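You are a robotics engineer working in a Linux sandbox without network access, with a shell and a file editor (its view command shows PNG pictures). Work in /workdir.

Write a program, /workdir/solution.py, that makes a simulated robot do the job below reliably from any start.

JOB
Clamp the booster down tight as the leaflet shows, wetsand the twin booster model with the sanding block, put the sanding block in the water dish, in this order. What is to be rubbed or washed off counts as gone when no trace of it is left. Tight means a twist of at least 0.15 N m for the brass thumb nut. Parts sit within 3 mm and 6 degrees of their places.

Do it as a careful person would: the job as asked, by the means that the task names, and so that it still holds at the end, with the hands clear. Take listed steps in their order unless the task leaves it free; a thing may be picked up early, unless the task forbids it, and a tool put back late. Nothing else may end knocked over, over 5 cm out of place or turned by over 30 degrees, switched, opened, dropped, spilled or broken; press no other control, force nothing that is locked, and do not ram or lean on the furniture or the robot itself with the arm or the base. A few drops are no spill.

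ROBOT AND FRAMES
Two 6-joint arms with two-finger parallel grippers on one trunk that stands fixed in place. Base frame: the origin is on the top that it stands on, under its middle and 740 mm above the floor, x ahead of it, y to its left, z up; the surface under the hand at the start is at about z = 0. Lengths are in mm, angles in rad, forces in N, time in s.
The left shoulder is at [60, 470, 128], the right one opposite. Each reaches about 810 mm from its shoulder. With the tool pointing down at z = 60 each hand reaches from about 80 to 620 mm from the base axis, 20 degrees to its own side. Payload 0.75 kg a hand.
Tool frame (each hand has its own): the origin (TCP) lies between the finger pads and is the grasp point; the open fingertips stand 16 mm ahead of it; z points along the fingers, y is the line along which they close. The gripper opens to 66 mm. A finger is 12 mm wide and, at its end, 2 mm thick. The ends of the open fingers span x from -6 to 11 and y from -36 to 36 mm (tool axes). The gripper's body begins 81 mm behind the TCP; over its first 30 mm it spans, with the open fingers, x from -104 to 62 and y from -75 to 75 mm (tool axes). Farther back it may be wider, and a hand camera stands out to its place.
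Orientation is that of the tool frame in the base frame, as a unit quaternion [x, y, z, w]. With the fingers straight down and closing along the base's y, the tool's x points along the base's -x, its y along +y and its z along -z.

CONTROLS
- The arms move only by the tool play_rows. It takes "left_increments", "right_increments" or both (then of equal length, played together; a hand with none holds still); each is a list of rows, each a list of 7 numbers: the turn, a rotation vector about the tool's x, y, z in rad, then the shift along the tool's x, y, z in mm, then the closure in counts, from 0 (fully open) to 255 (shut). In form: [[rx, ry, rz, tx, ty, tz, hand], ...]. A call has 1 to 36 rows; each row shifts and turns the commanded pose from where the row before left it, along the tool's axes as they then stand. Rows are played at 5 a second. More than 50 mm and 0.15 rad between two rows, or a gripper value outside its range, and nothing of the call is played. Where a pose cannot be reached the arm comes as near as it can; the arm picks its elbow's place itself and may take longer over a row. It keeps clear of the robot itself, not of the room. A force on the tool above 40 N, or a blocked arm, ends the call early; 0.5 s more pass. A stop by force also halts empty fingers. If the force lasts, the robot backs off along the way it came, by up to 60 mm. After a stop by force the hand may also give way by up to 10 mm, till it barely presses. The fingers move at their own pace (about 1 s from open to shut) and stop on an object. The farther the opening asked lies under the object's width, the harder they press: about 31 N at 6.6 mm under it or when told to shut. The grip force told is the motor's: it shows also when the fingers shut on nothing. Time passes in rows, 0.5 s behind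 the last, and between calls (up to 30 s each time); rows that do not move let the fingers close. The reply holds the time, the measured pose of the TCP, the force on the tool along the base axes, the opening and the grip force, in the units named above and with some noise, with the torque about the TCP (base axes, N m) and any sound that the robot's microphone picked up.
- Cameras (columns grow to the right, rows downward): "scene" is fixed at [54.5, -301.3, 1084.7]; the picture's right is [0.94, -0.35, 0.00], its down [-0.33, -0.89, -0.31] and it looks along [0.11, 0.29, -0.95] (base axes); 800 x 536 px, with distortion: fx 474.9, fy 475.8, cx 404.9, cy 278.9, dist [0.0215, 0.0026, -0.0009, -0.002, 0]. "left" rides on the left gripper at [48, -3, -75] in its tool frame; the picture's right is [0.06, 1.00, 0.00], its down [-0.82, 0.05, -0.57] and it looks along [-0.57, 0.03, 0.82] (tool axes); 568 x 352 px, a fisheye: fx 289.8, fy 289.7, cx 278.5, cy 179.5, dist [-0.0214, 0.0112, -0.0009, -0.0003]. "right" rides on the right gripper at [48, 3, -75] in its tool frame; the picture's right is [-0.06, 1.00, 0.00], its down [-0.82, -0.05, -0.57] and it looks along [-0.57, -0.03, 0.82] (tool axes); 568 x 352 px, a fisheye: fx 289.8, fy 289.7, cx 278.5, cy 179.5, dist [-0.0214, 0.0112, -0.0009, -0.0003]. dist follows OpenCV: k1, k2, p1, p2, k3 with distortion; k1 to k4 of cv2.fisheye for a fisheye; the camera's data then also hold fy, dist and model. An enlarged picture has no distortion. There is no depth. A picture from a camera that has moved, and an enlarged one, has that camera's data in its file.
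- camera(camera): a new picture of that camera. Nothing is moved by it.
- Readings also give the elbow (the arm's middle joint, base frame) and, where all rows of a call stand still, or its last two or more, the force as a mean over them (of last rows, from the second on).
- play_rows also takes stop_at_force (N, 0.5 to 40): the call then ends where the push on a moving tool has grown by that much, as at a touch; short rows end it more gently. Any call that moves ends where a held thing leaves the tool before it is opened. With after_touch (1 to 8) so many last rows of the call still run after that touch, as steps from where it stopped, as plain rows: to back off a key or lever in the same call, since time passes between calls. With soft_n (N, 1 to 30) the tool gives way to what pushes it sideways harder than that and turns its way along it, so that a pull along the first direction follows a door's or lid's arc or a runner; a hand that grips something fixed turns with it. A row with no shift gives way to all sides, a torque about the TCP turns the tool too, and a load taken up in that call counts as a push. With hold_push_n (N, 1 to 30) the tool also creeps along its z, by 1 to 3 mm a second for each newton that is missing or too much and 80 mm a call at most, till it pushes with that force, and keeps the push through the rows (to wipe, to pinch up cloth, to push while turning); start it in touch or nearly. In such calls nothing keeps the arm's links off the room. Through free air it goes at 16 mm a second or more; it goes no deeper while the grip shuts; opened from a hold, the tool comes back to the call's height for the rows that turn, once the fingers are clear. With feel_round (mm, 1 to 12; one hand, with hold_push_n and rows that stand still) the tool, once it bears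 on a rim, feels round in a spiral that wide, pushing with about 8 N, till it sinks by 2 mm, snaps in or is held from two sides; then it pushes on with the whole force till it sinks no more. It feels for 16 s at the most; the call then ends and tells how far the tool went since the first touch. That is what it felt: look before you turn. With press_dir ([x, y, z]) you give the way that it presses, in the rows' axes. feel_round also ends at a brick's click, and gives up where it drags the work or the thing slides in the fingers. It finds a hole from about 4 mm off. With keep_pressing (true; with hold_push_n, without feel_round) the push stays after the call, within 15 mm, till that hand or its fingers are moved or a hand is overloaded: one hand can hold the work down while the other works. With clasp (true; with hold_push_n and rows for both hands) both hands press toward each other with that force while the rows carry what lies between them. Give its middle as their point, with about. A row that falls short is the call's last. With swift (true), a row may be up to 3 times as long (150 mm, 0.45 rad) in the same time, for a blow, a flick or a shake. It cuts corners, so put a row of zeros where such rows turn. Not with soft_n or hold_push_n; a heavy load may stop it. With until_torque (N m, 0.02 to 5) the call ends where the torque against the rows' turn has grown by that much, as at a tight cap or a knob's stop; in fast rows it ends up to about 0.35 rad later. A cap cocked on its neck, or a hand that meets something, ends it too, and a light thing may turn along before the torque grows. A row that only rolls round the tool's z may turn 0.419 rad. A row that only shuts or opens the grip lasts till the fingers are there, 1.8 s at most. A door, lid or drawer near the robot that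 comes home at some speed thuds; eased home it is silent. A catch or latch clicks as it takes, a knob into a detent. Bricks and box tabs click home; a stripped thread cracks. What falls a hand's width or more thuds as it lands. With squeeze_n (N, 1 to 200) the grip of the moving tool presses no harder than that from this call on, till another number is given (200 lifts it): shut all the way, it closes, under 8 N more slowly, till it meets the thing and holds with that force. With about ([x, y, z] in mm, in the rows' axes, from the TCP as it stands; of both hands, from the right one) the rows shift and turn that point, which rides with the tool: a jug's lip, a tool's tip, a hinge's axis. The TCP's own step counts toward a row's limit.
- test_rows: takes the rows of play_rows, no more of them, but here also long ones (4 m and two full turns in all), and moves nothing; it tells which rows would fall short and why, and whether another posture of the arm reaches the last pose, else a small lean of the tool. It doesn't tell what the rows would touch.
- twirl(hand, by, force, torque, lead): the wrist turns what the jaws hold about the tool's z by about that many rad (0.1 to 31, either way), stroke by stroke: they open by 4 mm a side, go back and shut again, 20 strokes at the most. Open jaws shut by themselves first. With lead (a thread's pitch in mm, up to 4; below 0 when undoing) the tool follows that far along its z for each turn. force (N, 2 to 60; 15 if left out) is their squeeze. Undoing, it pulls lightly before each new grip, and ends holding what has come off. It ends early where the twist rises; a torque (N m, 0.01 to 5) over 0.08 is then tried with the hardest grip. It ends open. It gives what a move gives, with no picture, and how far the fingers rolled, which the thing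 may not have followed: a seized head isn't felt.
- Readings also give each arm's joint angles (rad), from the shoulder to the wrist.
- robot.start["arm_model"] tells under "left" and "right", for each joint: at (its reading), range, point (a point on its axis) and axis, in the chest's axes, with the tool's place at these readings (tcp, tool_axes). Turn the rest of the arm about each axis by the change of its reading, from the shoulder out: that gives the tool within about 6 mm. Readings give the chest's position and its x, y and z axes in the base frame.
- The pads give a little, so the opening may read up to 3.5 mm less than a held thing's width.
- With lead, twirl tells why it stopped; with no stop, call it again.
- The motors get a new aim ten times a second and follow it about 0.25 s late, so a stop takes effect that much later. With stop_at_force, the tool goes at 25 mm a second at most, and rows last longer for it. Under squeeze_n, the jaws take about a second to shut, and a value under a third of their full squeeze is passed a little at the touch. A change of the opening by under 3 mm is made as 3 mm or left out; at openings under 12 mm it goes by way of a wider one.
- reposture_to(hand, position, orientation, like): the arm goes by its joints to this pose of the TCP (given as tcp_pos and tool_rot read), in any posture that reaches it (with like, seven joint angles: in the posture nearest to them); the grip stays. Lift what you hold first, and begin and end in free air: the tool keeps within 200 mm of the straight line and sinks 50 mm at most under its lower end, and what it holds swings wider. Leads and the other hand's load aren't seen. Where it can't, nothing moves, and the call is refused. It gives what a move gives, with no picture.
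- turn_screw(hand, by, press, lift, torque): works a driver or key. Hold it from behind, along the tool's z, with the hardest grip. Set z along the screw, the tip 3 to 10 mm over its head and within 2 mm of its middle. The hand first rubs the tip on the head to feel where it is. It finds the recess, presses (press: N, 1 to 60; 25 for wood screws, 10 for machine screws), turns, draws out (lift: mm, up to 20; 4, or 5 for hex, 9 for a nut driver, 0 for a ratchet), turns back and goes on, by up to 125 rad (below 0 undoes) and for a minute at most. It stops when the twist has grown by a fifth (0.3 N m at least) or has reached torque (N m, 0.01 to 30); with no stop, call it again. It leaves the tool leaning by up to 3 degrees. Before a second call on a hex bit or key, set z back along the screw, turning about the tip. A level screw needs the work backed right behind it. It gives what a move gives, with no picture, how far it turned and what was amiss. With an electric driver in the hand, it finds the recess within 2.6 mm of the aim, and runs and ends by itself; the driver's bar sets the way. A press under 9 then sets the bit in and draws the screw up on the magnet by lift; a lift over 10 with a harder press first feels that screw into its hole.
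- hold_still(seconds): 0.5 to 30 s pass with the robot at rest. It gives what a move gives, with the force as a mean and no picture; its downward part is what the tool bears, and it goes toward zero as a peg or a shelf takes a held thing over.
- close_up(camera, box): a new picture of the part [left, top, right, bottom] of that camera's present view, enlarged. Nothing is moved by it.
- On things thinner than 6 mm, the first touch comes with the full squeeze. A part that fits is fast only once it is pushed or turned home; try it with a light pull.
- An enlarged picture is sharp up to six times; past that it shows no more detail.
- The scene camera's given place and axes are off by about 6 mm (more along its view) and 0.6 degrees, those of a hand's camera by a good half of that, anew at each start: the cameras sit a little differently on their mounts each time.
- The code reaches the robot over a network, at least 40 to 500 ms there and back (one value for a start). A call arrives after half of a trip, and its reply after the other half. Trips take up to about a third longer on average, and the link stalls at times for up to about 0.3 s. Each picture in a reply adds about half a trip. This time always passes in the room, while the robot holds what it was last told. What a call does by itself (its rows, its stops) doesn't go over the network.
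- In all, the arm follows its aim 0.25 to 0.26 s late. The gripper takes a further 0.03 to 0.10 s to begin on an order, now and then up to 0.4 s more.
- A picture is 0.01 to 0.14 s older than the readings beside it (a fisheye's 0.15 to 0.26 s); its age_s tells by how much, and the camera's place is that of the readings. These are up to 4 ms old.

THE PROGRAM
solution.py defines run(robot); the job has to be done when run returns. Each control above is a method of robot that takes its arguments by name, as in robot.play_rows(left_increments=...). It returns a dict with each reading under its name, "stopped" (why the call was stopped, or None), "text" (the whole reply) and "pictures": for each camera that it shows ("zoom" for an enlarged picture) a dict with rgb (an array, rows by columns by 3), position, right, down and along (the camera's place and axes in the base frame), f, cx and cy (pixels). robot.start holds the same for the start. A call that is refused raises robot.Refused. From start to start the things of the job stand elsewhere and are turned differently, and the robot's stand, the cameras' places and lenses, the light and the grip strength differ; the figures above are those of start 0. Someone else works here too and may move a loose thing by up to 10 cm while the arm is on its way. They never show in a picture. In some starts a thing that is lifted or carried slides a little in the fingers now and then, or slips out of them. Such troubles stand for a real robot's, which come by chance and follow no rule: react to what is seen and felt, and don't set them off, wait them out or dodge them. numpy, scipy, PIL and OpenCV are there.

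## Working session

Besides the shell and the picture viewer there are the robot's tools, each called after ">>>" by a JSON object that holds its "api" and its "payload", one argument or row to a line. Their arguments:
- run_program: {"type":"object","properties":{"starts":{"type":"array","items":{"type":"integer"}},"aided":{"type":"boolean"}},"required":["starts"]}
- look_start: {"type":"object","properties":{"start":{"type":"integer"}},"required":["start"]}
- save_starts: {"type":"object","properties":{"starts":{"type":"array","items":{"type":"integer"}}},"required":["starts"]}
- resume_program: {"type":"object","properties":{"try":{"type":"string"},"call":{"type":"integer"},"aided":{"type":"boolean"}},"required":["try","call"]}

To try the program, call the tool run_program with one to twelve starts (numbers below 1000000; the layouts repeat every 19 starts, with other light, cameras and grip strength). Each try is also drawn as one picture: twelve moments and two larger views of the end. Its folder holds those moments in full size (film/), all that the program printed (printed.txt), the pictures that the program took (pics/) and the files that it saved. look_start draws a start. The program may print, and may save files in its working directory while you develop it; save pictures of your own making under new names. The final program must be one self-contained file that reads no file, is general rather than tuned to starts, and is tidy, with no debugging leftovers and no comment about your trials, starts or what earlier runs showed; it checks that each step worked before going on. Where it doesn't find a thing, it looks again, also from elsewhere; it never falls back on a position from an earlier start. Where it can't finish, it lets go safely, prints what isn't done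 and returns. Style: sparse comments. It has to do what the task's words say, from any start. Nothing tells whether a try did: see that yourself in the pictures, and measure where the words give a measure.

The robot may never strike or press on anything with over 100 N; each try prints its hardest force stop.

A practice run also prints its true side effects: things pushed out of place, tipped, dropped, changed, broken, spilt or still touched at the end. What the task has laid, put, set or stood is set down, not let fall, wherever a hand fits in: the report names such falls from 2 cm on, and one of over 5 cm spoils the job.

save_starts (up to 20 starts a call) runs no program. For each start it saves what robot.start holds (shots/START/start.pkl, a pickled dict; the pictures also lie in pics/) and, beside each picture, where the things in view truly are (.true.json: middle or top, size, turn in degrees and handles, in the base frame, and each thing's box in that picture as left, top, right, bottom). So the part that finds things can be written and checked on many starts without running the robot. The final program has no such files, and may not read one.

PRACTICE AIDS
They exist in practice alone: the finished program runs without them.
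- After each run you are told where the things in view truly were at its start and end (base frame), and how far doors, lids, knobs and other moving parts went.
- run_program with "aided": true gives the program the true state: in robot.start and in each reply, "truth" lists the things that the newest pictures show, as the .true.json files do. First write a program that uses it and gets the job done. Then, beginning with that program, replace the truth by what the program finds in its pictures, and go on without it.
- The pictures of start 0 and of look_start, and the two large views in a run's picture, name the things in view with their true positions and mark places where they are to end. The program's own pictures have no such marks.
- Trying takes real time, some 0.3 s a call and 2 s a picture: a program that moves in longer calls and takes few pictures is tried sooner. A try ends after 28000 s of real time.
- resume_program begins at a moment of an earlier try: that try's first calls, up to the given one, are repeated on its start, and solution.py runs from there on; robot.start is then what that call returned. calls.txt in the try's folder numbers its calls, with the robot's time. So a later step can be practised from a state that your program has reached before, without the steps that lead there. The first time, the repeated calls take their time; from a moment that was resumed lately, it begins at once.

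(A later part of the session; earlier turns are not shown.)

```bash
cd /workdir && cat src/c_vision.py src/d_search.py src/e_kin.py
```

```text
# ---------------------------------------------------------------- pictures

class View:
    """One picture with its camera. T is the camera's pose in the base frame."""

    def __init__(self, pic):
        u, _, vt = np.linalg.svd(np.column_stack([pic["right"], pic["down"], pic["along"]]))
        self.T = pose(pic["position"], u @ vt)
        self.rgb = np.asarray(pic["rgb"])
        self.size = np.array(self.rgb.shape[1::-1])
        self.f = np.array([pic["f"], pic.get("fy", pic["f"])], float)
        self.c = np.array([pic["cx"], pic["cy"]], float)
        self.model, self.dist = pic.get("model"), pic.get("dist")
        self.blockers = []
        self._smooth, self._maps = None, {}

    def pixels(self, P):
        """Pixels of points given in the base frame."""
        C = (np.asarray(P, float) - self.T[:3, 3]) @ self.T[:3, :3]
        xy = C[..., :2] / np.maximum(C[..., 2:], 1e-3)
        if self.model == "fisheye":
            r = np.maximum(norm(xy), 1e-9)[..., None]
            a = np.arctan(r)
            xy = xy * a * np.polyval([*self.dist[::-1], 1], a * a) / r
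        elif self.model:
            k1, k2, p1, p2, k3 = self.dist
            x, y = xy[..., 0], xy[..., 1]
            r2 = x * x + y * y
            k = np.polyval([k3, k2, k1, 1], r2)
            xy = np.stack([x * k + 2 * p1 * x * y + p2 * (r2 + 2 * x * x),
                           y * k + 2 * p2 * x * y + p1 * (r2 + 2 * y * y)], -1)
        return xy * self.f + self.c

    def inside(self, uv, margin=2):
        return ((uv >= margin) & (uv <= self.size - 1 - margin)).all(-1)

    def scale(self, p):
        """Pixels per mm near the point p."""
        return self.f[0] / max((p - self.T[:3, 3]) @ self.T[:3, 2], 20.0)

    def hidden(self, P):
        out = np.zeros(len(P), bool)
        for shape, T, grow in self.blockers:
            out |= shape.hides(apply(inv(T), P), apply(inv(T), self.T[:3, 3]), grow)
        return out

    @property
    def smooth(self):
        if self._smooth is None:
            self._smooth = cv2.GaussianBlur(self.rgb.astype(np.float32), (0, 0), 0.7)
        return self._smooth

    def maps(self, gains, zoom):
        key = (*gains, zoom)
        if key not in self._maps:
            self._maps[key] = edge_maps(self, gains, zoom)
        return self._maps[key]


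def tones(rgb):
    """Log brightness and two log colour ratios: a shadow changes little but the first."""
    return np.log(rgb + 28) @ np.array([[1 / 3, 1.6, 0], [1 / 3, -1.6, 1.2], [1 / 3, 0, -1.2]], np.float32)


def sample(image, uv):
    uv = uv.astype(np.float32)
    return cv2.remap(image, uv[..., 0], uv[..., 1], cv2.INTER_LINEAR, borderMode=cv2.BORDER_REPLICATE)


def edge_points(view, shape, T, count=420):
    """Evenly spread visible edge points (shape frame), their tangents and weights."""
    eye = apply(inv(T), view.T[:3, 3])
    a, b, weight = shape.seen_edges(eye)
    span = norm(np.cross(b - a, unit((a + b) / 2 - eye))) / norm((a + b) / 2 - eye) * weight
    total = np.r_[0, np.cumsum(span)]
    at = (np.arange(count) + 0.5) / count * total[-1]
    i = np.clip(np.searchsorted(total, at) - 1, 0, len(a) - 1)
    P = a[i] + (b - a)[i] * ((at - total[i]) / np.maximum(span[i], 1e-12))[:, None]
    world = apply(T, P)
    keep = view.inside(view.pixels(world), 3) & ((world - view.T[:3, 3]) @ view.T[:3, 2] > 15)
    keep &= ~shape.hides(P, eye) & ~view.hidden(world)
    return P[keep], unit(b - a)[i][keep], np.minimum(weight[i][keep], 1.0)


def edge_frames(view, T, P, tangent):
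    uv = view.pixels(apply(T, P))
    along = unit(view.pixels(apply(T, P + 0.1 * tangent)) - uv)
    return uv, along, along[:, ::-1] * [1, -1]


def edge_peaks(view, uv, along, across, reach, gains, keep=4):
    """The clearest picture edges across each model edge: signed distances (px) and clarity (0 to 1)."""
    s = np.arange(-reach - 2, reach + 3, dtype=float)
    grid = uv[:, None] + s[None, :, None] * across[:, None]
    lines = [sample(view.smooth, grid + k * along[:, None]) for k in (-1.5, 0, 1.5)]
    mean = sum(lines) / 3
    step, tone = norm(mean[:, 2:] - mean[:, :-2]), tones(mean)
    before, here, after = step[:, :-2], step[:, 1:-1], step[:, 2:]
    contrast = norm((tone[:, 3:-1] - tone[:, 1:-3]) * gains)
    sideways = norm((tones(lines[2]) - tones(lines[0]))[:, 2:-2] * gains)
    strength = np.maximum(contrast - 0.7 * sideways - 0.012, 0) * ((here >= before) & (here > after))
    fine = 0.5 * (before - after) / np.minimum(before - 2 * here + after, -1e-9)
    place = s[2:-2] + np.clip(fine, -0.5, 0.5)
    best = np.argsort(-strength, axis=1)[:, :keep]
    strength = np.take_along_axis(strength, best, 1)
    return np.take_along_axis(place, best, 1), strength ** 2 / (strength ** 2 + 0.07 ** 2)


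def pixel_rates(view, T, P, across):
    """How far each edge point moves across its edge (px) per unit of a nudge of T."""
    world = apply(T, P)
    uv = view.pixels(world)
    rates = np.stack([((view.pixels(world + 0.05 * e) - uv) * across).sum(1) / 0.05 for e in np.eye(3)], 1)
    return np.c_[rates, np.cross(world - T[:3, 3], rates)]


class Fit:
    """A pose with the share of its edges that were found (score) and in sight, and its information matrix."""

    def __init__(self, T, score=0.0, sight=0.0, info=None):
        self.T, self.score, self.sight, self.info = T, score, sight, info


def fit_edges(view, shape, T, prior, reaches=(16, 8, 4, 3), anchor=None, count=420):
    """Refines the pose T on the picture's edges. prior: 6 x 6 information of the offset from the anchor."""
    anchor = T if anchor is None else anchor
    count = int(count / np.clip(len(edge_points(view, shape, T, 100)[0]) / 80, 0.25, 1))
    for reach in reaches:
        P, tangent, weight = edge_points(view, shape, T, count)
        if len(P) < 12:
            return Fit(T)
        uv, along, across = edge_frames(view, T, P, tangent)
        place, clarity = edge_peaks(view, uv, along, across, reach, shape.gains, 4 if reach < 10 else 6)
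        J, x, start = pixel_rates(view, T, P, across), np.zeros(6), offset(T, anchor)
        for sigma in np.geomspace(reach * 0.55, max(reach * 0.16, 0.6), 7):
            miss = place - (J @ x)[:, None]
            like = clarity * np.exp(-0.5 * (miss / sigma) ** 2)
            share = like / (like.sum(1, keepdims=True) + 0.15) * weight[:, None] * 0.2 / sigma ** 2
            H = (J * share.sum(1)[:, None]).T @ J + prior
            x = x + np.linalg.solve(H, J.T @ (share * miss).sum(1) - prior @ (start + x))
        T = nudged(T, x)
    miss = place - (J @ x)[:, None]
    hit = (clarity * np.exp(-0.5 * (miss / 1.0) ** 2)).max(1)
    return Fit(T, hit @ weight / weight.sum(), len(P) / count, H)


def belief(mm, degrees, axes=np.eye(3)):
    """Information matrix from standard deviations along the given axes."""
    sigma = np.r_[np.broadcast_to(mm, 3), np.broadcast_to(degrees, 3) * DEG]
    both = np.kron(np.eye(2), axes)
    return both @ np.diag(sigma ** -2.0) @ both.T



def edge_maps(view, gains, zoom):
    """How clear an edge of each of eight directions lies at or next to each pixel of the resized picture."""
    small = cv2.resize(view.rgb, None, fx=zoom, fy=zoom, interpolation=cv2.INTER_AREA if zoom < 1 else cv2.INTER_LINEAR)
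    tone = tones(cv2.GaussianBlur(small.astype(np.float32), (0, 0), 0.7)) * gains
    gx, gy = (cv2.Sobel(tone, cv2.CV_32F, *d, ksize=3, scale=0.25) for d in ((1, 0), (0, 1)))
    xx, xy, yy = (gx * gx).sum(2), (gx * gy).sum(2), (gy * gy).sum(2)
    angles = np.arange(8, dtype=np.float32) * np.pi / 8
    steps = [np.sqrt(np.abs(c * c * xx + 2 * c * s * xy + s * s * yy)) for c, s in zip(np.cos(angles), np.sin(angles))]
    maps = []
    for k in range(8):
        strength = np.maximum(steps[k] - steps[k - 4] - 0.012, 0) ** 2
        maps.append(cv2.GaussianBlur(strength / (strength + 0.07 ** 2), (0, 0), 0.6))
    return np.pad(maps, ((0, 0), (1, 1), (1, 1)))


def sweep(view, shape, starts, mm, keep=4):
    """The best matches among level shifts of the poses in starts, by up to mm."""
    step = max(1.3, mm / 24)
    zoom = min(1.5 / (step * view.scale(starts[0][:3, 3])), 1.0)
    maps = view.maps(shape.gains, zoom)
    line = np.arange(-(mm // step), mm // step + 1) * step
    shifts = np.stack(np.meshgrid(line, line, 0.0), -1).reshape(-1, 3)
    found = []
    for T in starts:
        P, tangent, weight = edge_points(view, shape, T, 150)
        if len(P) < 12:
            continue
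        across = edge_frames(view, T, P, tangent)[2]
        way = np.round(np.arctan2(across[:, 1], across[:, 0]) * 8 / np.pi).astype(int) % 8
        uv = np.round((view.pixels(apply(T, P) + shifts[:, None]) + 0.5) * zoom + 0.5).astype(int)
        uv = np.clip(uv, 0, np.array(maps.shape[:0:-1]) - 1)
        score = (maps[way, uv[..., 1], uv[..., 0]] @ weight / weight.sum()).reshape(len(line), -1)
        peaks = np.flatnonzero(score == ndimage.maximum_filter(score, 5))
        found += [(score.flat[i], moved(T, shifts[i])) for i in peaks[np.argsort(-score.flat[peaks])[:keep]]]
    return [T for _, T in sorted(found, key=lambda item: -item[0])[:keep]]


def turned(T, degrees, step=3.0):
    """T turned about the vertical in steps, by up to so many degrees either way."""
    count = int(np.ceil(degrees / step))
    return [nudged(T, np.r_[0, 0, 0, 0, 0, k * step * DEG]) for k in sorted(range(-count, count + 1), key=abs)]


def best_fit(view, shape, starts, prior, anchor=None, shakes=4):
    """The best edge fit from the starts, and from poses scattered round the leader."""
    px = view.scale(starts[0][:3, 3])
    reaches = [int(np.clip(mm * px, least, 22)) for mm, least in ((4, 6), (2, 4), (1, 3), (0.6, 3))]
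    fits = [(fit_edges(view, shape, T, prior, reaches, anchor), T) for T in starts]
    best, start = max(fits, key=lambda item: item[0].score)
    noise = np.random.default_rng(0)
    spread = np.minimum(np.sqrt(np.diag(np.linalg.inv(prior))), [1.5, 1.5, 2.5, 0.06, 0.06, 0.03])
    for _ in range(shakes):
        fit = fit_edges(view, shape, nudged(best.T, noise.normal(0, spread)), prior, reaches[1:],
                        start if anchor is None else anchor)
        best = max(best, fit, key=lambda item: item.score)
    return best

# ---------------------------------------------------------------- arm geometry

JOINTS = [0, 1, 3, 4, 5, 6]
DOWN = np.diag([-1.0, 1.0, -1.0])


def screw(axis, point, angle):
    K = np.array([[0, -axis[2], axis[1]], [axis[2], 0, -axis[0]], [-axis[1], axis[0], 0]])
    R = np.eye(3) + np.sin(angle) * K + (1 - np.cos(angle)) * K @ K
    return pose(point - R @ point, R)


def angle_about(axis, a, b):
    a, b = a - axis * (axis @ a), b - axis * (axis @ b)
    return np.arctan2(axis @ np.cross(a, b), a @ b)


class Chain:
    """Six joints: a turntable, two parallel hinges and a ball wrist."""

    def __init__(self, model, chest):
        self.range = np.array(model["range"], float)[JOINTS]
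        self.axes = unit(np.array(model["axis"], float)[JOINTS]) @ chest[:3, :3].T
        self.points = apply(chest, np.array(model["point"], float)[JOINTS])
        u, _, vt = np.linalg.svd(np.array(model["tool_axes"], float).T)
        self.tool = chest @ pose(model["tcp"], u @ vt)
        links = self.links(-np.array(model["at"], float)[JOINTS])
        self.axes = np.array([T[:3, :3] @ a for T, a in zip(links, self.axes)])
        self.points = np.array([apply(T, p) for T, p in zip(links, self.points)])
        self.tool = links[-1] @ self.tool
        self.shoulder, self.wrist = self.points[1], apply(inv(self.tool), self.points[4])
        self.upper, self.fore = self.points[2] - self.points[1], self.points[4] - self.points[2]
        self.span = norm(self.upper) + norm(self.fore)

    def links(self, q):
        return list(itertools.accumulate(map(screw, self.axes, self.points, q), np.matmul))

    def forward(self, q):
        return self.links(q)[-1] @ self.tool

    def jacobian(self, q):
        links = self.links(q)
        tip = (links[-1] @ self.tool)[:3, 3]
        axes = np.array([T[:3, :3] @ a for T, a in zip(links, self.axes)])
        points = np.array([apply(T, p) for T, p in zip(links, self.points)])
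        return np.vstack([np.cross(axes, tip - points).T, axes.T])

    def slack(self, T):
        """How much farther the wrist could be stretched out, in mm."""
        return self.span - norm(apply(T, self.wrist) - self.shoulder)

    def refine(self, q, T):
        """The joint angles next to q that give the pose T."""
        weights = np.array([1, 1, 1, 200, 200, 200])
        for _ in range(2):
            J = self.jacobian(q) * weights[:, None]
            q = q + np.linalg.solve(J.T @ J + 10 * np.eye(6), J.T @ (offset(T, self.forward(q)) * weights))
        return q

    def inverse(self, T):
        """Joint angles with the elbow up and the wrist bent down, for a pose within reach."""
        a, w = self.axes, apply(T, self.wrist) - self.shoulder
        q = np.zeros(6)
        q[0] = angle_about(a[0], EX, w)
        w = screw(a[0], np.zeros(3), -q[0])[:3, :3] @ w
        bend = (w @ w - self.upper @ self.upper - self.fore @ self.fore) / (2 * norm(self.upper) * norm(self.fore))
        q[2] = np.arccos(np.clip(bend, -1, 1)) * np.sign(a[2][1]) - angle_about(a[2], self.upper, self.fore)
        q[1] = angle_about(a[1], self.upper + screw(a[2], np.zeros(3), q[2])[:3, :3] @ self.fore, w)
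        R = self.links(q[:3])[-1][:3, :3].T @ T[:3, :3] @ self.tool[:3, :3].T
        spin = R @ a[5]
        q[4] = np.arccos(np.clip(spin @ a[5], -1, 1))
        q[3] = angle_about(a[3], screw(a[4], np.zeros(3), q[4])[:3, :3] @ a[5], spin)
        rest = (screw(a[3], np.zeros(3), q[3]) @ screw(a[4], np.zeros(3), q[4]))[:3, :3].T @ R
        q[5] = angle_about(a[5], a[4], rest @ a[4])
        return q
```

```bash
cd /workdir && cat src/f_hand.py src/g_world.py
```

```text
# ---------------------------------------------------------------- one arm with its gripper and camera

MOUNTS = {"left": pose((48, -2.93, -74.7), rot(np.array([-28.07, -26.4, 83.62]) * DEG)),
          "right": pose((48, 2.93, -74.7), rot(np.array([-26.84, -28.52, 90.24]) * DEG))}
FINGERS = shift(3.2)
FULL_OPENING = 66.0
FRICTION = np.array([3, 11, 7, 2.5, 4, 4]) * 1e-3
RUN_UP = np.array([14, 22, 16, -16, -20, 16]) * 1e-3
BODY = Shape().box(-104, 62, -75, 75, -190, -81).box(28, 78, -25, 25, -100, -58).done()


class Mishap(Exception):
    """A step did not go as planned."""


@functools.lru_cache
def hand_points(gap):
    """Points on the fingers and the body, in the tool frame."""
    depth = np.array([0, 4, 9, 15, 22, 30, 42, 56, 75, 97])[:, None, None] / 97
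    fingers = [c[:4] + (c[4:] - c[:4]) * depth for c in finger_shape(gap).corners]
    underside = np.stack(np.meshgrid(np.linspace(-104, 62, 7), np.linspace(-75, 75, 7), -81.0), -1)
    return np.vstack([apply(FINGERS, np.reshape(fingers, (-1, 3))), underside.reshape(-1, 3), BODY.points])


class Hand:
    """Poses are true ones: the joints' zero errors and the camera's mount are corrected here."""

    def __init__(self, robot, side):
        self.robot, self.side = robot, side
        self.sign = 1 if side == "left" else -1
        self.chain = Chain(robot.start["arm_model"][side], shift(z=robot.start["chest position"][2]))
        self.lens = View(robot.start["pictures"][side])
        self.mount, self.error = MOUNTS[side], np.zeros(6)
        self.sag, self.way = np.array([0, 4, 0, 0, 2, 0]) * 1e-3, np.zeros(6)
        self.closure = 0
        self.load, self.hold = None, None
        self.note(robot.start)
        self.aim, self.aim_known = self.read, False

    def note(self, reply):
        position, quaternion, angles, self.gap, self.force = (
            reply[f"{self.side}_{key}"] for key in ("tcp_pos", "tool_rot", "joint angles", "finger_gap", "force"))
        self.read = pose(position, Rotation.from_quat(quaternion).as_matrix())
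        self.q = self.chain.refine(np.array(angles)[JOINTS], self.read)
        self.reply = reply

    @property
    def T(self):
        return self.chain.forward(self.q + self.error)

    def joints(self, T, slack=3.0, margin=0.02):
        """The joint readings that put the tool at T, or None."""
        if self.chain.slack(T) < slack:
            return None
        q = self.chain.inverse(T) - self.error
        low, high = self.chain.range.T
        return q if (q > low + margin).all() and (q < high - margin).all() and q[4] > 0.1 + margin else None

    def lifted(self, T, height):
        """T raised, and drawn in toward the shoulder as far as the reach asks for."""
        T = moved(T, height * EZ)
        arm = apply(T, self.chain.wrist) - self.chain.shoulder
        most = np.sqrt(max((self.chain.span - 6) ** 2 - arm[2] ** 2, 0))
        return moved(T, -unit(arm * [1, 1, 0]) * max(norm(arm[:2]) - most, 0))

    def rows_to(self, T):
        step = offset(T, self.aim)
        rows = []
        for point in between(self.aim, T, int(max(norm(step[:3]) / 48, norm(step[3:]) / 0.145)) + 1):
            change, self.aim = inv(self.aim) @ point, point
            rows.append([*map(float, rotvec(change)), *map(float, change[:3, 3]), self.closure])
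        return rows

    def command(self, q):
        return self.chain.forward(q - self.sag + FRICTION * self.way)

    def assume_rest(self):
        """After the robot has changed the commanded pose by itself."""
        self.aim, self.aim_known = self.command(self.q), False

    def send(self, rows, **options):
        """Plays the rows. False where they ended early."""
        for i in range(0, len(rows), 36):
            self.note(self.robot.play_rows(**{f"{self.side}_increments": rows[i:i + 36]}, **options))
            dbg_call(self, options)  #dbg
            early = bool(self.reply["stopped"]) or "short" in self.reply["text"]
            if early or "hold_push_n" in options:
                self.assume_rest()
            if early:
                return False
        return True

    def follow(self, path, free=True, **options):
        """Goes through the joint readings in path, leading each joint by its friction."""
        rows, anchor = [], self.q - 0.003 * self.way
        for q in path:
            anchor = np.clip(anchor, q - 0.003, q + 0.003)
            self.way = (q - anchor) / 0.003
            rows += self.rows_to(self.command(q))
        sliding = ((path[-1] - np.array([self.q] + path)) * self.way).max(0) > 0.012
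        done = self.send(rows + self.rows_to(self.aim), **options)
        if done and free:
            self.sag = np.clip(self.sag + 0.7 * (self.q - path[-1]) * sliding, -0.05, 0.05)
        return done

    def line(self, goal, step=15.0, free=True, **options):
        """Goes straight to the goal in rows of that many mm. False where it was stopped."""
        way = offset(goal, self.T)
        count = int(max(norm(way[:3]) / step, norm(way[3:]) / 0.08)) + 1
        path = [self.joints(T, 1, 0) for T in between(self.T, goal, count)]
        if any(q is None for q in path) or np.abs(np.diff([self.q] + path, axis=0)).max() > 0.6:
            raise Mishap(f"the {self.side} arm cannot go straight there")
        return self.follow(path, free, **options)

    def move(self, goal, step=15.0):
        if not self.line(goal, step):
            raise Mishap(f"the {self.side} arm was stopped on its way")

    def settle(self, goal, mm=0.6, tries=5):
        """Comes down to the goal from the same side till it is hit: friction spoils small corrections."""
        end = self.joints(goal)
        if end is None:
            raise Mishap(f"the {self.side} arm does not reach there")
        for _ in range(tries):
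            if not self.follow([end - RUN_UP * share for share in (1, 1, 0.6, 0.3, 0.1, 0)]):
                raise Mishap(f"the {self.side} arm was stopped on its way")
            if norm(offset(self.T, goal)[:3] * [1, 1, 0.5]) < mm:
                break
        dbg('settle', _, offset(self.T, goal) * [1, 1, 1, 57, 57, 57])  #dbg

    def resync(self):
        """Makes the commanded pose known again after the robot has changed it by itself."""
        if not self.aim_known:
            self.note(self.robot.reposture_to(
                hand=self.side, position=self.aim[:3, 3].tolist(), like=list(self.reply[f"{self.side}_joint angles"]),
                orientation=Rotation.from_matrix(self.aim[:3, :3]).as_quat().tolist()))
            self.aim_known = True

    def open(self, width):
        self.closure = int(np.clip(255 * (1 - width / FULL_OPENING), 0, 255))
        self.send(self.rows_to(self.aim))

    def shut(self, squeeze=200):
        self.closure = 255
        self.send(self.rows_to(self.aim), squeeze_n=squeeze)
        self.send(self.rows_to(self.aim) * 2)

    def look(self, points):
        """An enlarged picture of the part of the camera's view that holds the points."""
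        self.lens.T = self.T @ self.mount
        uv = np.clip(self.lens.pixels(points), (50, 0), self.lens.size - (50, 0))
        middle, half = (uv.min(0) + uv.max(0)) / 2, np.maximum(np.ptp(uv, axis=0) / 2 + 6, 45)
        box = np.clip([middle - half, middle + half], 0, self.lens.size).ravel()
        view = View(self.robot.close_up(camera=self.side, box=[int(v) for v in box])["pictures"]["zoom"])
        view.q = self.chain.refine(self.q, view.T @ inv(MOUNTS[self.side]))
        view.tool = self.chain.forward(view.q + self.error)
        view.T = view.tool @ self.mount
        view.blockers = [(finger_shape(round(self.gap)), view.tool @ FINGERS, 1.0)]
        dbg_view(view, self.gap)  #dbg
        return view


# ---------------------------------------------------------------- what stands where

class Thing:
    """doubt: how far off its place may be, in mm. seat: its pose on the plate, once it is fitted."""

    def __init__(self, kind, T, doubt=12.0):
        self.kind, self.shape, self.T, self.doubt = kind, SHAPES[kind], T, doubt
        self.seat = None

    @property
    def centre(self):
        return apply(self.T, self.shape.centre)

    def outline(self, grow=0.0):
        grow = np.array([grow, grow, 0])
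        return apply(self.T, list(itertools.product(*zip(self.shape.lo - grow, self.shape.hi + grow))))

    def beside(self, P):
        """How far the points lie outside its footprint, negative inside."""
        out = np.abs(apply(inv(self.T), P) - self.shape.centre)[..., :2] - (self.shape.hi - self.shape.centre)[:2]
        return norm(np.maximum(out, 0)) + np.minimum(out.max(-1), 0)


ROBOT = Shape().lathe([(55, 0, 0), (55, 30, 0)]).lathe([(28, 0, 0), (28, 900, 0)])
for side in (-1, 1):
    ROBOT.lathe([(105, 0, 0), (105, 14, 0)], shift(60, side * 470)).lathe([(65, 0, 0), (65, 150, 0)], shift(60, side * 470))
ROBOT.done()


class World:
    def __init__(self):
        self.things, self.board = [], None

    def all(self, kind):
        return [thing for thing in self.things if thing.kind == kind]

    @property
    def plate(self):
        return self.all("plate")[0]

    def put(self, thing, T, doubt):
        thing.T, thing.doubt = T, doubt
        for other in self.things:
            if thing.kind == "plate" and other.seat is not None:
                other.T, other.doubt = T @ other.seat, doubt

    def ground(self, P):
        return np.where(self.board.beside(P) < 0, BOARD_TOP, 0.0)

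    def before_leaflet(self, P):
        """Distance from the leaflet, which leans away behind the board."""
        return (self.board.outline()[:, 0].max() + 8 + 0.7 * P[:, 2] - P[:, 0]) * 0.82

    def clearance(self, T, gap, skip=()):
        """The least distance between a hand at T and everything else, up to 20 mm."""
        points, fingers = apply(T, hand_points(round(gap))), finger_shape(round(gap))
        least = min(20.0, ROBOT.distance(points).min(), self.before_leaflet(points).min(), 630 - np.abs(points[:, 1]).max())
        for thing in self.things:
            near = points[thing.beside(points) < 20]
            if len(near) and thing not in skip:
                corners = apply(inv(T) @ thing.T, thing.shape.points)
                least = min(least, thing.shape.distance(apply(inv(thing.T), near)).min(), BODY.distance(corners).min(),
                            fingers.distance(apply(inv(FINGERS), corners)).min())
        return least

    def ceiling(self, P):
        """The height from which points may travel freely."""
        over_plate = np.clip(150 - 0.7 * self.plate.beside(P), 68, 120)
        return np.maximum(over_plate, P[:, 2] + (15 - self.before_leaflet(P)) / 0.57)

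    def room_for(self, thing, T):
        """Whether the thing would stand level and free at T."""
        lo, hi = thing.shape.lo, thing.shape.hi
        grid = np.meshgrid(*(np.linspace(a, b, int((b - a) / 14) + 2) for a, b in zip(lo[:2], hi[:2])), 0.0)
        P = apply(T, np.stack(grid, -1).reshape(-1, 3))
        edge = self.board.beside(P)
        if edge.max() > -8 and edge.min() < 10 or min(ROBOT.distance(P).min(), self.before_leaflet(P).min()) < 15:
            return False
        return all(other.beside(P).min() > 12 + other.doubt for other in self.things if other is not thing)


# ---------------------------------------------------------------- grasps

class Grasp:
    """A tool pose in a thing's frame, with the fingertips at `tips`, leaning by pitch between the pads."""

    def __init__(self, tips, across, width, pitch=0.0, cost=0.0, down=-EZ, play=8.0):
        self.width, self.opening, self.pitch = width, width + 2 * play, pitch
        self.cost = cost + abs(pitch) / 12
        level = pose(tips, np.column_stack([np.cross(across, down), across, down]))
        self.T = level @ shift(z=-5) @ turn(EY, pitch * DEG) @ shift(z=-11) @ inv(FINGERS)


def grasps_for(kind):
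    pitches, signs = (0, 10, -10, 20, -20, 32, -32), (1, -1)
    if kind in ("saddle", "bar"):
        tips = 5.0 if kind == "saddle" else 13.0
        spots = [(0, tips, 0), (14, min(tips, 9), 3), (-14, min(tips, 9), 3), (28, 5, 5), (-28, 5, 5)]
        return [Grasp((0, y, z), s * EX, 14, pitch, cost) for y, z, cost in spots for s in signs for pitch in pitches]
    if kind == "nut":
        ways = [rot(EZ * a * DEG) @ EY for a in range(0, 360, 30)]
        return [Grasp(3.2 * np.cross(EZ, way) + 3.5 * EZ, way, 26, pitch) for way in ways for pitch in pitches]
    if kind == "booster":
        return [Grasp((x, y, 6), s * EY, 30, pitch, abs(x) / 15, play=4.5) for x in (-19, 19, -35, 35)
                for y in (-TUBE_Y, TUBE_Y) for s in signs for pitch in pitches]
    return [Grasp((0, 0, 9), s * EY, 28, pitch) for s in signs for pitch in pitches]


GRASPS = {kind: grasps_for(kind) for kind in ("saddle", "bar", "nut", "booster", "block")}
```

```bash
cd /workdir && cat src/h_cell.py src/i_handling.py src/j_job.py
```

```text
# ---------------------------------------------------------------- moving about and looking

class Cell:
    """Both hands in the world that they know."""

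    def __init__(self, robot):
        self.robot, self.world = robot, World()
        self.hands = [Hand(robot, "left"), Hand(robot, "right")]

    def raised(self, hand, q):
        """The joint readings next to q that keep the hand and its load over all things and off the camera pole."""
        T = hand.chain.forward(q + hand.error)
        points = hand_points(round(hand.gap))
        if hand.load:
            points = np.vstack([points, apply(hand.hold, hand.load.shape.points)])
        points = apply(T, points)
        lift = max((self.world.ceiling(points) - points[:, 2]).max() if self.world.things else 120 - points[:, 2].min(), 0)
        push = max(45 - norm(points[:, :2]).min(), 0) * unit(T[:3, 3] * [1, 1, 0])
        if not lift and not push.any():
            return q
        higher = hand.joints(hand.lifted(moved(T, push), lift), 1, 0)
        if higher is None or np.abs(higher - q).max() > 1.0:
            return q + np.array([0, -1, 0, 0, 0, 0]) * lift / norm(T[:2, 3] - hand.chain.shoulder[:2])
        return higher

    def travel(self, hand, goal):
        """Up, across and down to the goal."""
        end = hand.joints(goal)
        if end is None:
            raise Mishap(f"the {hand.side} arm does not reach there")
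        way = offset(goal, hand.T)
        if norm(way[:3]) < 30 and np.abs(end - hand.q).max() < 0.4:
            return hand.move(goal)
        hand.move(hand.chain.forward(self.raised(hand, hand.q) + hand.error), 25)
        hand.resync()
        top = self.raised(hand, end)
        for count in range(1, 120):
            ends = [hand.chain.forward(q) for q in np.linspace(hand.q, top, count + 1)[[0, 1, -2, -1]]]
            steps = np.array([offset(*ends[:2]), offset(*ends[2:])])
            if norm(steps[:, :3]).max() < 28 and norm(steps[:, 3:]).max() < 0.12:
                break
        if not hand.follow([self.raised(hand, q) for q in np.linspace(hand.q, top, count + 1)[1:]]):
            raise Mishap(f"the {hand.side} arm was stopped on its way")
        hand.move(goal, 20)

    def park(self, hand):
        goal = pose(hand.chain.shoulder + (230, 0, 70), DOWN)
        if norm(offset(goal, hand.T)[:3]) > 30:
            self.travel(hand, goal)

    def use(self, hand):
        """Gets the other hand out of this one's way."""
        for other in self.hands:
            if other is not hand:
                self.park(other)
        return hand

    def blockers(self, view, thing):
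        near = [other for other in self.world.things if other is not thing and other.kind != "plate"
                and other.doubt < 6 and norm(other.centre - thing.centre) < 200]
        return view.blockers[:1] + [(other.shape, other.T, 1.0) for other in near]

    def find(self, view, thing):
        """The best fit of the thing near where it is thought to be."""
        view.blockers = self.blockers(view, thing)
        doubt = thing.doubt + 2
        degrees = 0 if thing.kind in ("nut", "dish") else min(doubt / 2, 9)
        starts = sweep(view, thing.shape, turned(thing.T, degrees, 2 if thing.kind in ("plate", "booster") else 4), doubt)
        if not starts:
            return Fit(thing.T)
        fit = best_fit(view, thing.shape, starts, belief((10, 10, min(doubt, 8)), (5, 5, 6)))
        dbg_fit(view, thing, fit)  #dbg
        return fit

    def observe(self, hand, thing, view=None):
        fit = self.find(view or hand.look(thing.outline(thing.doubt)), thing)
        if fit.score < 0.45 or fit.sight < 0.12:
            raise Mishap(f"the {thing.kind} is not where it was seen")
        change = offset(fit.T, thing.T)
        self.world.put(thing, fit.T, 3.0)
        return change

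    def check_hold(self, hand, view=None):
        """Finds how the load sits between the fingers."""
        thing = hand.load
        thing.T = hand.T @ hand.hold
        if abs(hand.gap - hand.grasp.width) > 4.5:
            raise Mishap(f"the {thing.kind} is not in the fingers")
        view = view or hand.look(thing.outline(4))
        view.blockers = view.blockers[:1]
        axes, guess = view.tool[:3, :3], view.tool @ hand.hold
        prior = belief((4, 0.6, 4), (4 if thing.kind == "booster" else 0.7, 6, 0.7), axes)
        starts = [nudged(guess, np.r_[axes @ (x, 0, z), 0, 0, 0]) for x, z in ((0, 0), (3, 0), (-3, 0), (0, 3), (0, -3))]
        fit = best_fit(view, thing.shape, starts, prior, view.tool @ inv(hand.grasp.T))
        dbg_fit(view, thing, fit, 'hold', offset(inv(view.tool) @ fit.T, inv(hand.grasp.T)) * [1, 1, 1, 57, 57, 57])  #dbg
        if fit.score < 0.4:
            raise Mishap(f"the {thing.kind} sits askew in the fingers")
        hand.hold, thing.T = inv(view.tool) @ fit.T, fit.T

    def viewpoints(self, hand, point, count):
        """Poses from which the hand's camera sees the point, as unlike each other as can be."""
        found = []
        for bearing, back, height, aside in itertools.product(range(0, 360, 30), range(30, 400, 70), (145, 210), (-20, 20)):
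            R = rot(EZ * bearing * DEG)
            T = pose(point * [1, 1, 0] + R @ (-back, 0, height), R @ rot(EZ * aside * DEG) @ DOWN)
            q = hand.joints(T, 20, 0.2)
            if q is not None and self.world.clearance(T, FULL_OPENING) >= 20:
                found.append((back + height, np.r_[T[:3, 3], 70 * q[5]], T))
        nearest = min(item[0] for item in found)
        found = sorted((item for item in found if item[0] <= nearest + 150), key=lambda item: item[0])
        chosen = found[:1]
        while len(chosen) < count:
            chosen.append(max(found, key=lambda item: min(norm(item[1] - other[1]) for other in chosen)))
        return [item[2] for item in chosen[:1] + sorted(chosen[1:], key=lambda item: item[1][3])]

    def calibrate(self, hand, sightings):
        """Looks at the plate and the fingertips from several sides, and finds the arm's and the camera's errors."""
        plate, tips = self.world.plate, []
        for goal in self.viewpoints(hand, plate.centre, 5):
            self.travel(hand, goal)
            plate.doubt = 14.0 if tips else 34.0
            ends = apply(hand.T @ FINGERS, [(-8, -42, 20), (12, 42, -5)])
            view = hand.look(np.vstack([plate.outline(plate.doubt / 2), ends]))
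            fit = self.find(view, plate)
            if fit.score < 0.5 or fit.sight < 0.3:
                continue
            sightings.append((hand, view.q, inv(view.T) @ fit.T, fit.info))
            view.T, view.blockers = MOUNTS[hand.side], []
            starts = [shift(x, 0, z) for x in (-1, 3, 7) for z in (-3, 0, 3)]
            tips.append(best_fit(view, finger_shape(round(hand.gap), 30), starts, belief(4, 0.05)).T[:3, 3])
            hand.tips = np.median(tips, axis=0)
            self.adjust(sightings)
        dbg('tips', np.array(tips).round(1).tolist())  #dbg
        if len(tips) < 3:
            raise Mishap(f"the {hand.side} camera does not find the plate")

    def adjust(self, sightings):
        """The joint errors, camera turns and plate pose that agree best with all sightings."""
        hands = [hand for hand in self.hands if any(hand is item[0] for item in sightings)]
        plate = self.world.plate
        level = pose((*plate.T[:2, 3], BOARD_TOP), rot(EZ * heading(plate.T)))
        spread = np.r_[15, 15, 1, np.array([0.5, 0.5, 3] + [0.7, 0.5, 0.5, 2, 2, 4, 0.4, 0.4, 0.4] * len(hands)) * DEG]
        noise = np.linalg.inv(belief(0.5, 0.2))
        weights = [np.linalg.cholesky(np.linalg.inv(np.linalg.inv(item[3]) + noise)).T for item in sightings]

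        def misses(x):
            for hand, own in zip(hands, (x * spread)[6:].reshape(-1, 9)):
                hand.error = own[:6]
                hand.mount = FINGERS @ pose(R=rot(own[6:])) @ pose(-hand.tips) @ MOUNTS[hand.side]
            plate.T = nudged(level, (x * spread)[:6])
            return np.concatenate([x] + [W @ offset(hand.chain.forward(q + hand.error) @ hand.mount @ seen, plate.T)
                                         for (hand, q, seen, _), W in zip(sightings, weights)])

        left = misses(least_squares(misses, np.zeros(len(spread)), loss="soft_l1", f_scale=2, max_nfev=15).x)
        plate.doubt = 3.0
        dbg('adjust', hands[-1].error / DEG, 'plate', fmt(plate.T), 'rms', left[len(spread):].std().round(2))  #dbg


# ---------------------------------------------------------------- taking, carrying and setting down

HALF_TURN = turn(EZ, np.pi)


class Handler(Cell):
    def reach_cost(self, hand, T, grasp, above):
        """What speaks against holding a thing at T and coming from so high above; inf if it cannot be done."""
        tool = T @ grasp.T
        slack = hand.chain.slack(moved(tool, above * EZ))
        return grasp.cost + max(30 - slack, 0) / 8 if slack > 7 else np.inf

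    def pose_cost(self, hand, thing, T, grasp, above, opening):
        tool, cost = T @ grasp.T, self.reach_cost(hand, T, grasp, above)
        joints = [hand.joints(moved(tool, h * EZ), 7, 0.1) for h in (0, above)] if cost < np.inf else [None]
        if any(q is None for q in joints) or np.abs(joints[0] - joints[1]).max() > 1.0:
            return np.inf
        room = min(self.world.clearance(moved(tool, h * EZ), opening, [thing]) for h in (0, 12))
        return cost + max(9 - room, 0) / 2 + max(abs(joints[0][5]) - 2.4, 0) if room > 2 else np.inf

    def holds(self, thing, T, above, play=None):
        """All ways to hold the thing at T, as {(hand, grasp): cost}."""
        costs = {(hand, grasp): self.pose_cost(hand, thing, T, grasp, above, grasp.width + 2 * play if play else grasp.opening)
                 for hand in self.hands for grasp in GRASPS[thing.kind]}
        return {way: cost for way, cost in costs.items() if cost < np.inf}

    def spot_between(self, thing, givers, takers):
        """A free level place where one of the givers can set the thing down and one of the takers can take it."""
        turns = [0] if thing.kind == "nut" else range(0, 360, 15)
        spots = []
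        for x, y, angle in itertools.product(range(100, 480, 20), range(-300, 301, 20), turns):
            T = pose((x, y, 0), rot(EZ * angle * DEG))
            T[2, 3] = self.world.ground(T[:3, 3])
            cost = sum(min(base + self.reach_cost(hand, T, grasp, 25) for (hand, grasp), base in ways[:12])
                       for ways in (givers, takers))
            if cost < np.inf:
                spots.append((cost + norm(T[:3, 3] - thing.T[:3, 3]) / 400, T))
        for _, T in sorted(spots, key=lambda item: item[0]):
            if self.world.room_for(thing, T):
                best = [next((way for way, _ in ways[:12] if self.pose_cost(way[0], thing, T, way[1], 25, way[1].opening + 6) < np.inf), None)
                        for ways in (givers, takers)]
                if all(best):
                    return (*best[0], T)
        raise Mishap(f"there is no place to hand the {thing.kind} over")

    def pick(self, hand, thing, grasp):
        self.use(hand).open(grasp.opening)
        for _ in range(3):
            self.travel(hand, hand.lifted(thing.T @ grasp.T, 55))
            if norm(self.observe(hand, thing)[:3]) < 12:
                break
        if self.pose_cost(hand, thing, thing.T, grasp, 20, grasp.opening) == np.inf:
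            return False
        hand.move(moved(thing.T @ grasp.T, 30 * EZ))
        self.observe(hand, thing)
        goal = thing.T @ grasp.T
        hand.move(moved(goal, 20 * EZ), 5)
        hand.settle(moved(goal, 20 * EZ), 1.0)
        if not hand.line(moved(goal, 3 * EZ), 4, stop_at_force=12):
            raise Mishap(f"the fingers met something beside the {thing.kind}")
        hand.move(goal, 3)
        hand.settle(goal, 0.7, 2)
        hand.shut()
        dbg('shut', hand.gap, hand.reply[hand.side + '_grip_force'], offset(hand.T, goal)[:3])  #dbg
        hand.load, hand.grasp, hand.hold = thing, grasp, inv(grasp.T)
        hand.move(moved(hand.T, 20 * EZ), 7)
        hand.move(hand.lifted(hand.T, 30))
        self.check_hold(hand)
        return True

    def lower(self, hand, T, force=7):
        """Eases the load down till it bears; how far above T it came to rest."""
        tool = T @ inv(hand.hold)
        hand.move(moved(tool, 6 * EZ), 5)
        hand.settle(moved(tool, 6 * EZ), 0.8, 3)
        hand.line(moved(tool, -10 * EZ), 1.2, free=False, stop_at_force=force)
        return (hand.T @ hand.hold)[2, 3] - T[2, 3]

    def release(self, hand, play, rise):
        thing = hand.load
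        thing.T, thing.doubt = hand.T @ hand.hold, 4.0
        hand.open(hand.grasp.width + 2 * play)
        hand.load = None
        hand.move(moved(hand.T, rise * EZ), 8)

    def set_down(self, hand, T):
        self.travel(hand, moved(T @ inv(hand.hold), 22 * EZ))
        self.check_hold(hand)
        dbg('set down, above by', self.lower(hand, T))
        self.release(hand, (hand.grasp.opening - hand.grasp.width) / 2, 22)

    def fetch(self, thing, targets, above, play):
        """Takes the thing so that it can go to one of the targets, handing it over if need be."""
        ends = [self.holds(thing, T, above, play) for T in targets]
        for _ in range(4):
            starts = self.holds(thing, thing.T, 20)
            direct = [(starts[way] + cost, way, i) for i, end in enumerate(ends) for way, cost in end.items() if way in starts]
            if direct:
                _, (hand, grasp), i = min(direct, key=lambda item: item[0])
                dbg('direct', thing.kind, hand.side, grasp.pitch, _)
                if self.pick(hand, thing, grasp):
                    return hand, i
                continue
            takers = sorted((item for end in ends for item in end.items()), key=lambda item: item[1])
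            givers = sorted(starts.items(), key=lambda item: item[1])
            if not takers or not givers:
                break
            hand, grasp, T = self.spot_between(thing, givers, takers)
            dbg('via', thing.kind, hand.side, grasp.pitch, fmt(T))
            if self.pick(hand, thing, grasp):
                self.set_down(hand, T)
        raise Mishap(f"no hand can bring the {thing.kind} to its place")


# ---------------------------------------------------------------- the job

SEATS = [("saddle", shift(x, 0, SADDLE_SEAT), PIN_TIP if x == 0 else STUD_TIP) for x in (0, -STUD_X, STUD_X)]
SEATS += [("booster", shift(z=BOOSTER_SEAT), STUD_TIP)]
SEATS += [("bar", shift(x, 0, BAR_SEAT), STUD_TIP - 12) for x in (-STUD_X, STUD_X)]
SEATS += [("nut", shift(x, 0, NUT_SEAT), STUD_TIP) for x in (-STUD_X, STUD_X)]


class Job(Handler):
    def sight(self, hand, seat):
        """Finds the plate and the load in one picture."""
        plate = self.world.plate
        hand.load.T = hand.T @ hand.hold
        around = apply(plate.T @ shift(*seat[:2, 3]), list(itertools.product((-75, 75), (-60, 60), (PLATE_TOP,))))
        view = hand.look(np.vstack([around, hand.load.outline()]))
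        self.check_hold(hand, view)
        self.observe(hand, plate, view)

    def over(self, hand, seat, height):
        """The tool pose that holds the load over its seat, its underside that high on the plate."""
        return self.world.plate.T @ shift(z=height - seat[2, 3]) @ seat @ inv(hand.hold)

    def thread_on(self, hand, seat, entry):
        self.travel(hand, self.over(hand, seat, entry + 16))
        self.sight(hand, seat)
        hand.move(self.over(hand, seat, entry + 5), 4)
        self.sight(hand, seat)
        hand.settle(self.over(hand, seat, entry + 3), 0.4)
        done = hand.line(self.over(hand, seat, entry - 10), 1.2, free=False, stop_at_force=7)
        dbg('entered', done, offset(hand.T, self.over(hand, seat, entry))[:3], hand.force)
        return done

    def fit_part(self, kind, seat, entry):
        thing = min((t for t in self.world.all(kind) if t.seat is None), key=lambda t: norm(t.centre - self.world.plate.centre))
        seats = [seat, seat @ HALF_TURN]
        hand, i = self.fetch(thing, [self.world.plate.T @ s for s in seats], entry + 16 - seat[2, 3], 2.5)
        seat = seats[i]
        if not self.thread_on(hand, seat, entry):
            hand.send([[0, 0, 0, 0, 0, 0, 255]] * 3, hold_push_n=6, feel_round=4)
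            hand.aim, hand.aim_known = hand.read, False
            dbg('felt', offset(hand.T, self.over(hand, seat, entry))[:3], hand.force)
        height = entry - 10
        while height > seat[2, 3] + 22:
            height -= 12
            hand.line(self.over(hand, seat, height), 3, stop_at_force=12)
        dbg('seated, above by', self.lower(hand, self.world.plate.T @ seat), hand.force)
        self.release(hand, 2.5, entry + 12 - seat[2, 3])
        self.observe(hand, thing)
        thing.seat = seat
        dbg('rests at', offset(inv(self.world.plate.T) @ thing.T, seat) * [1, 1, 1, 57, 57, 57])
```

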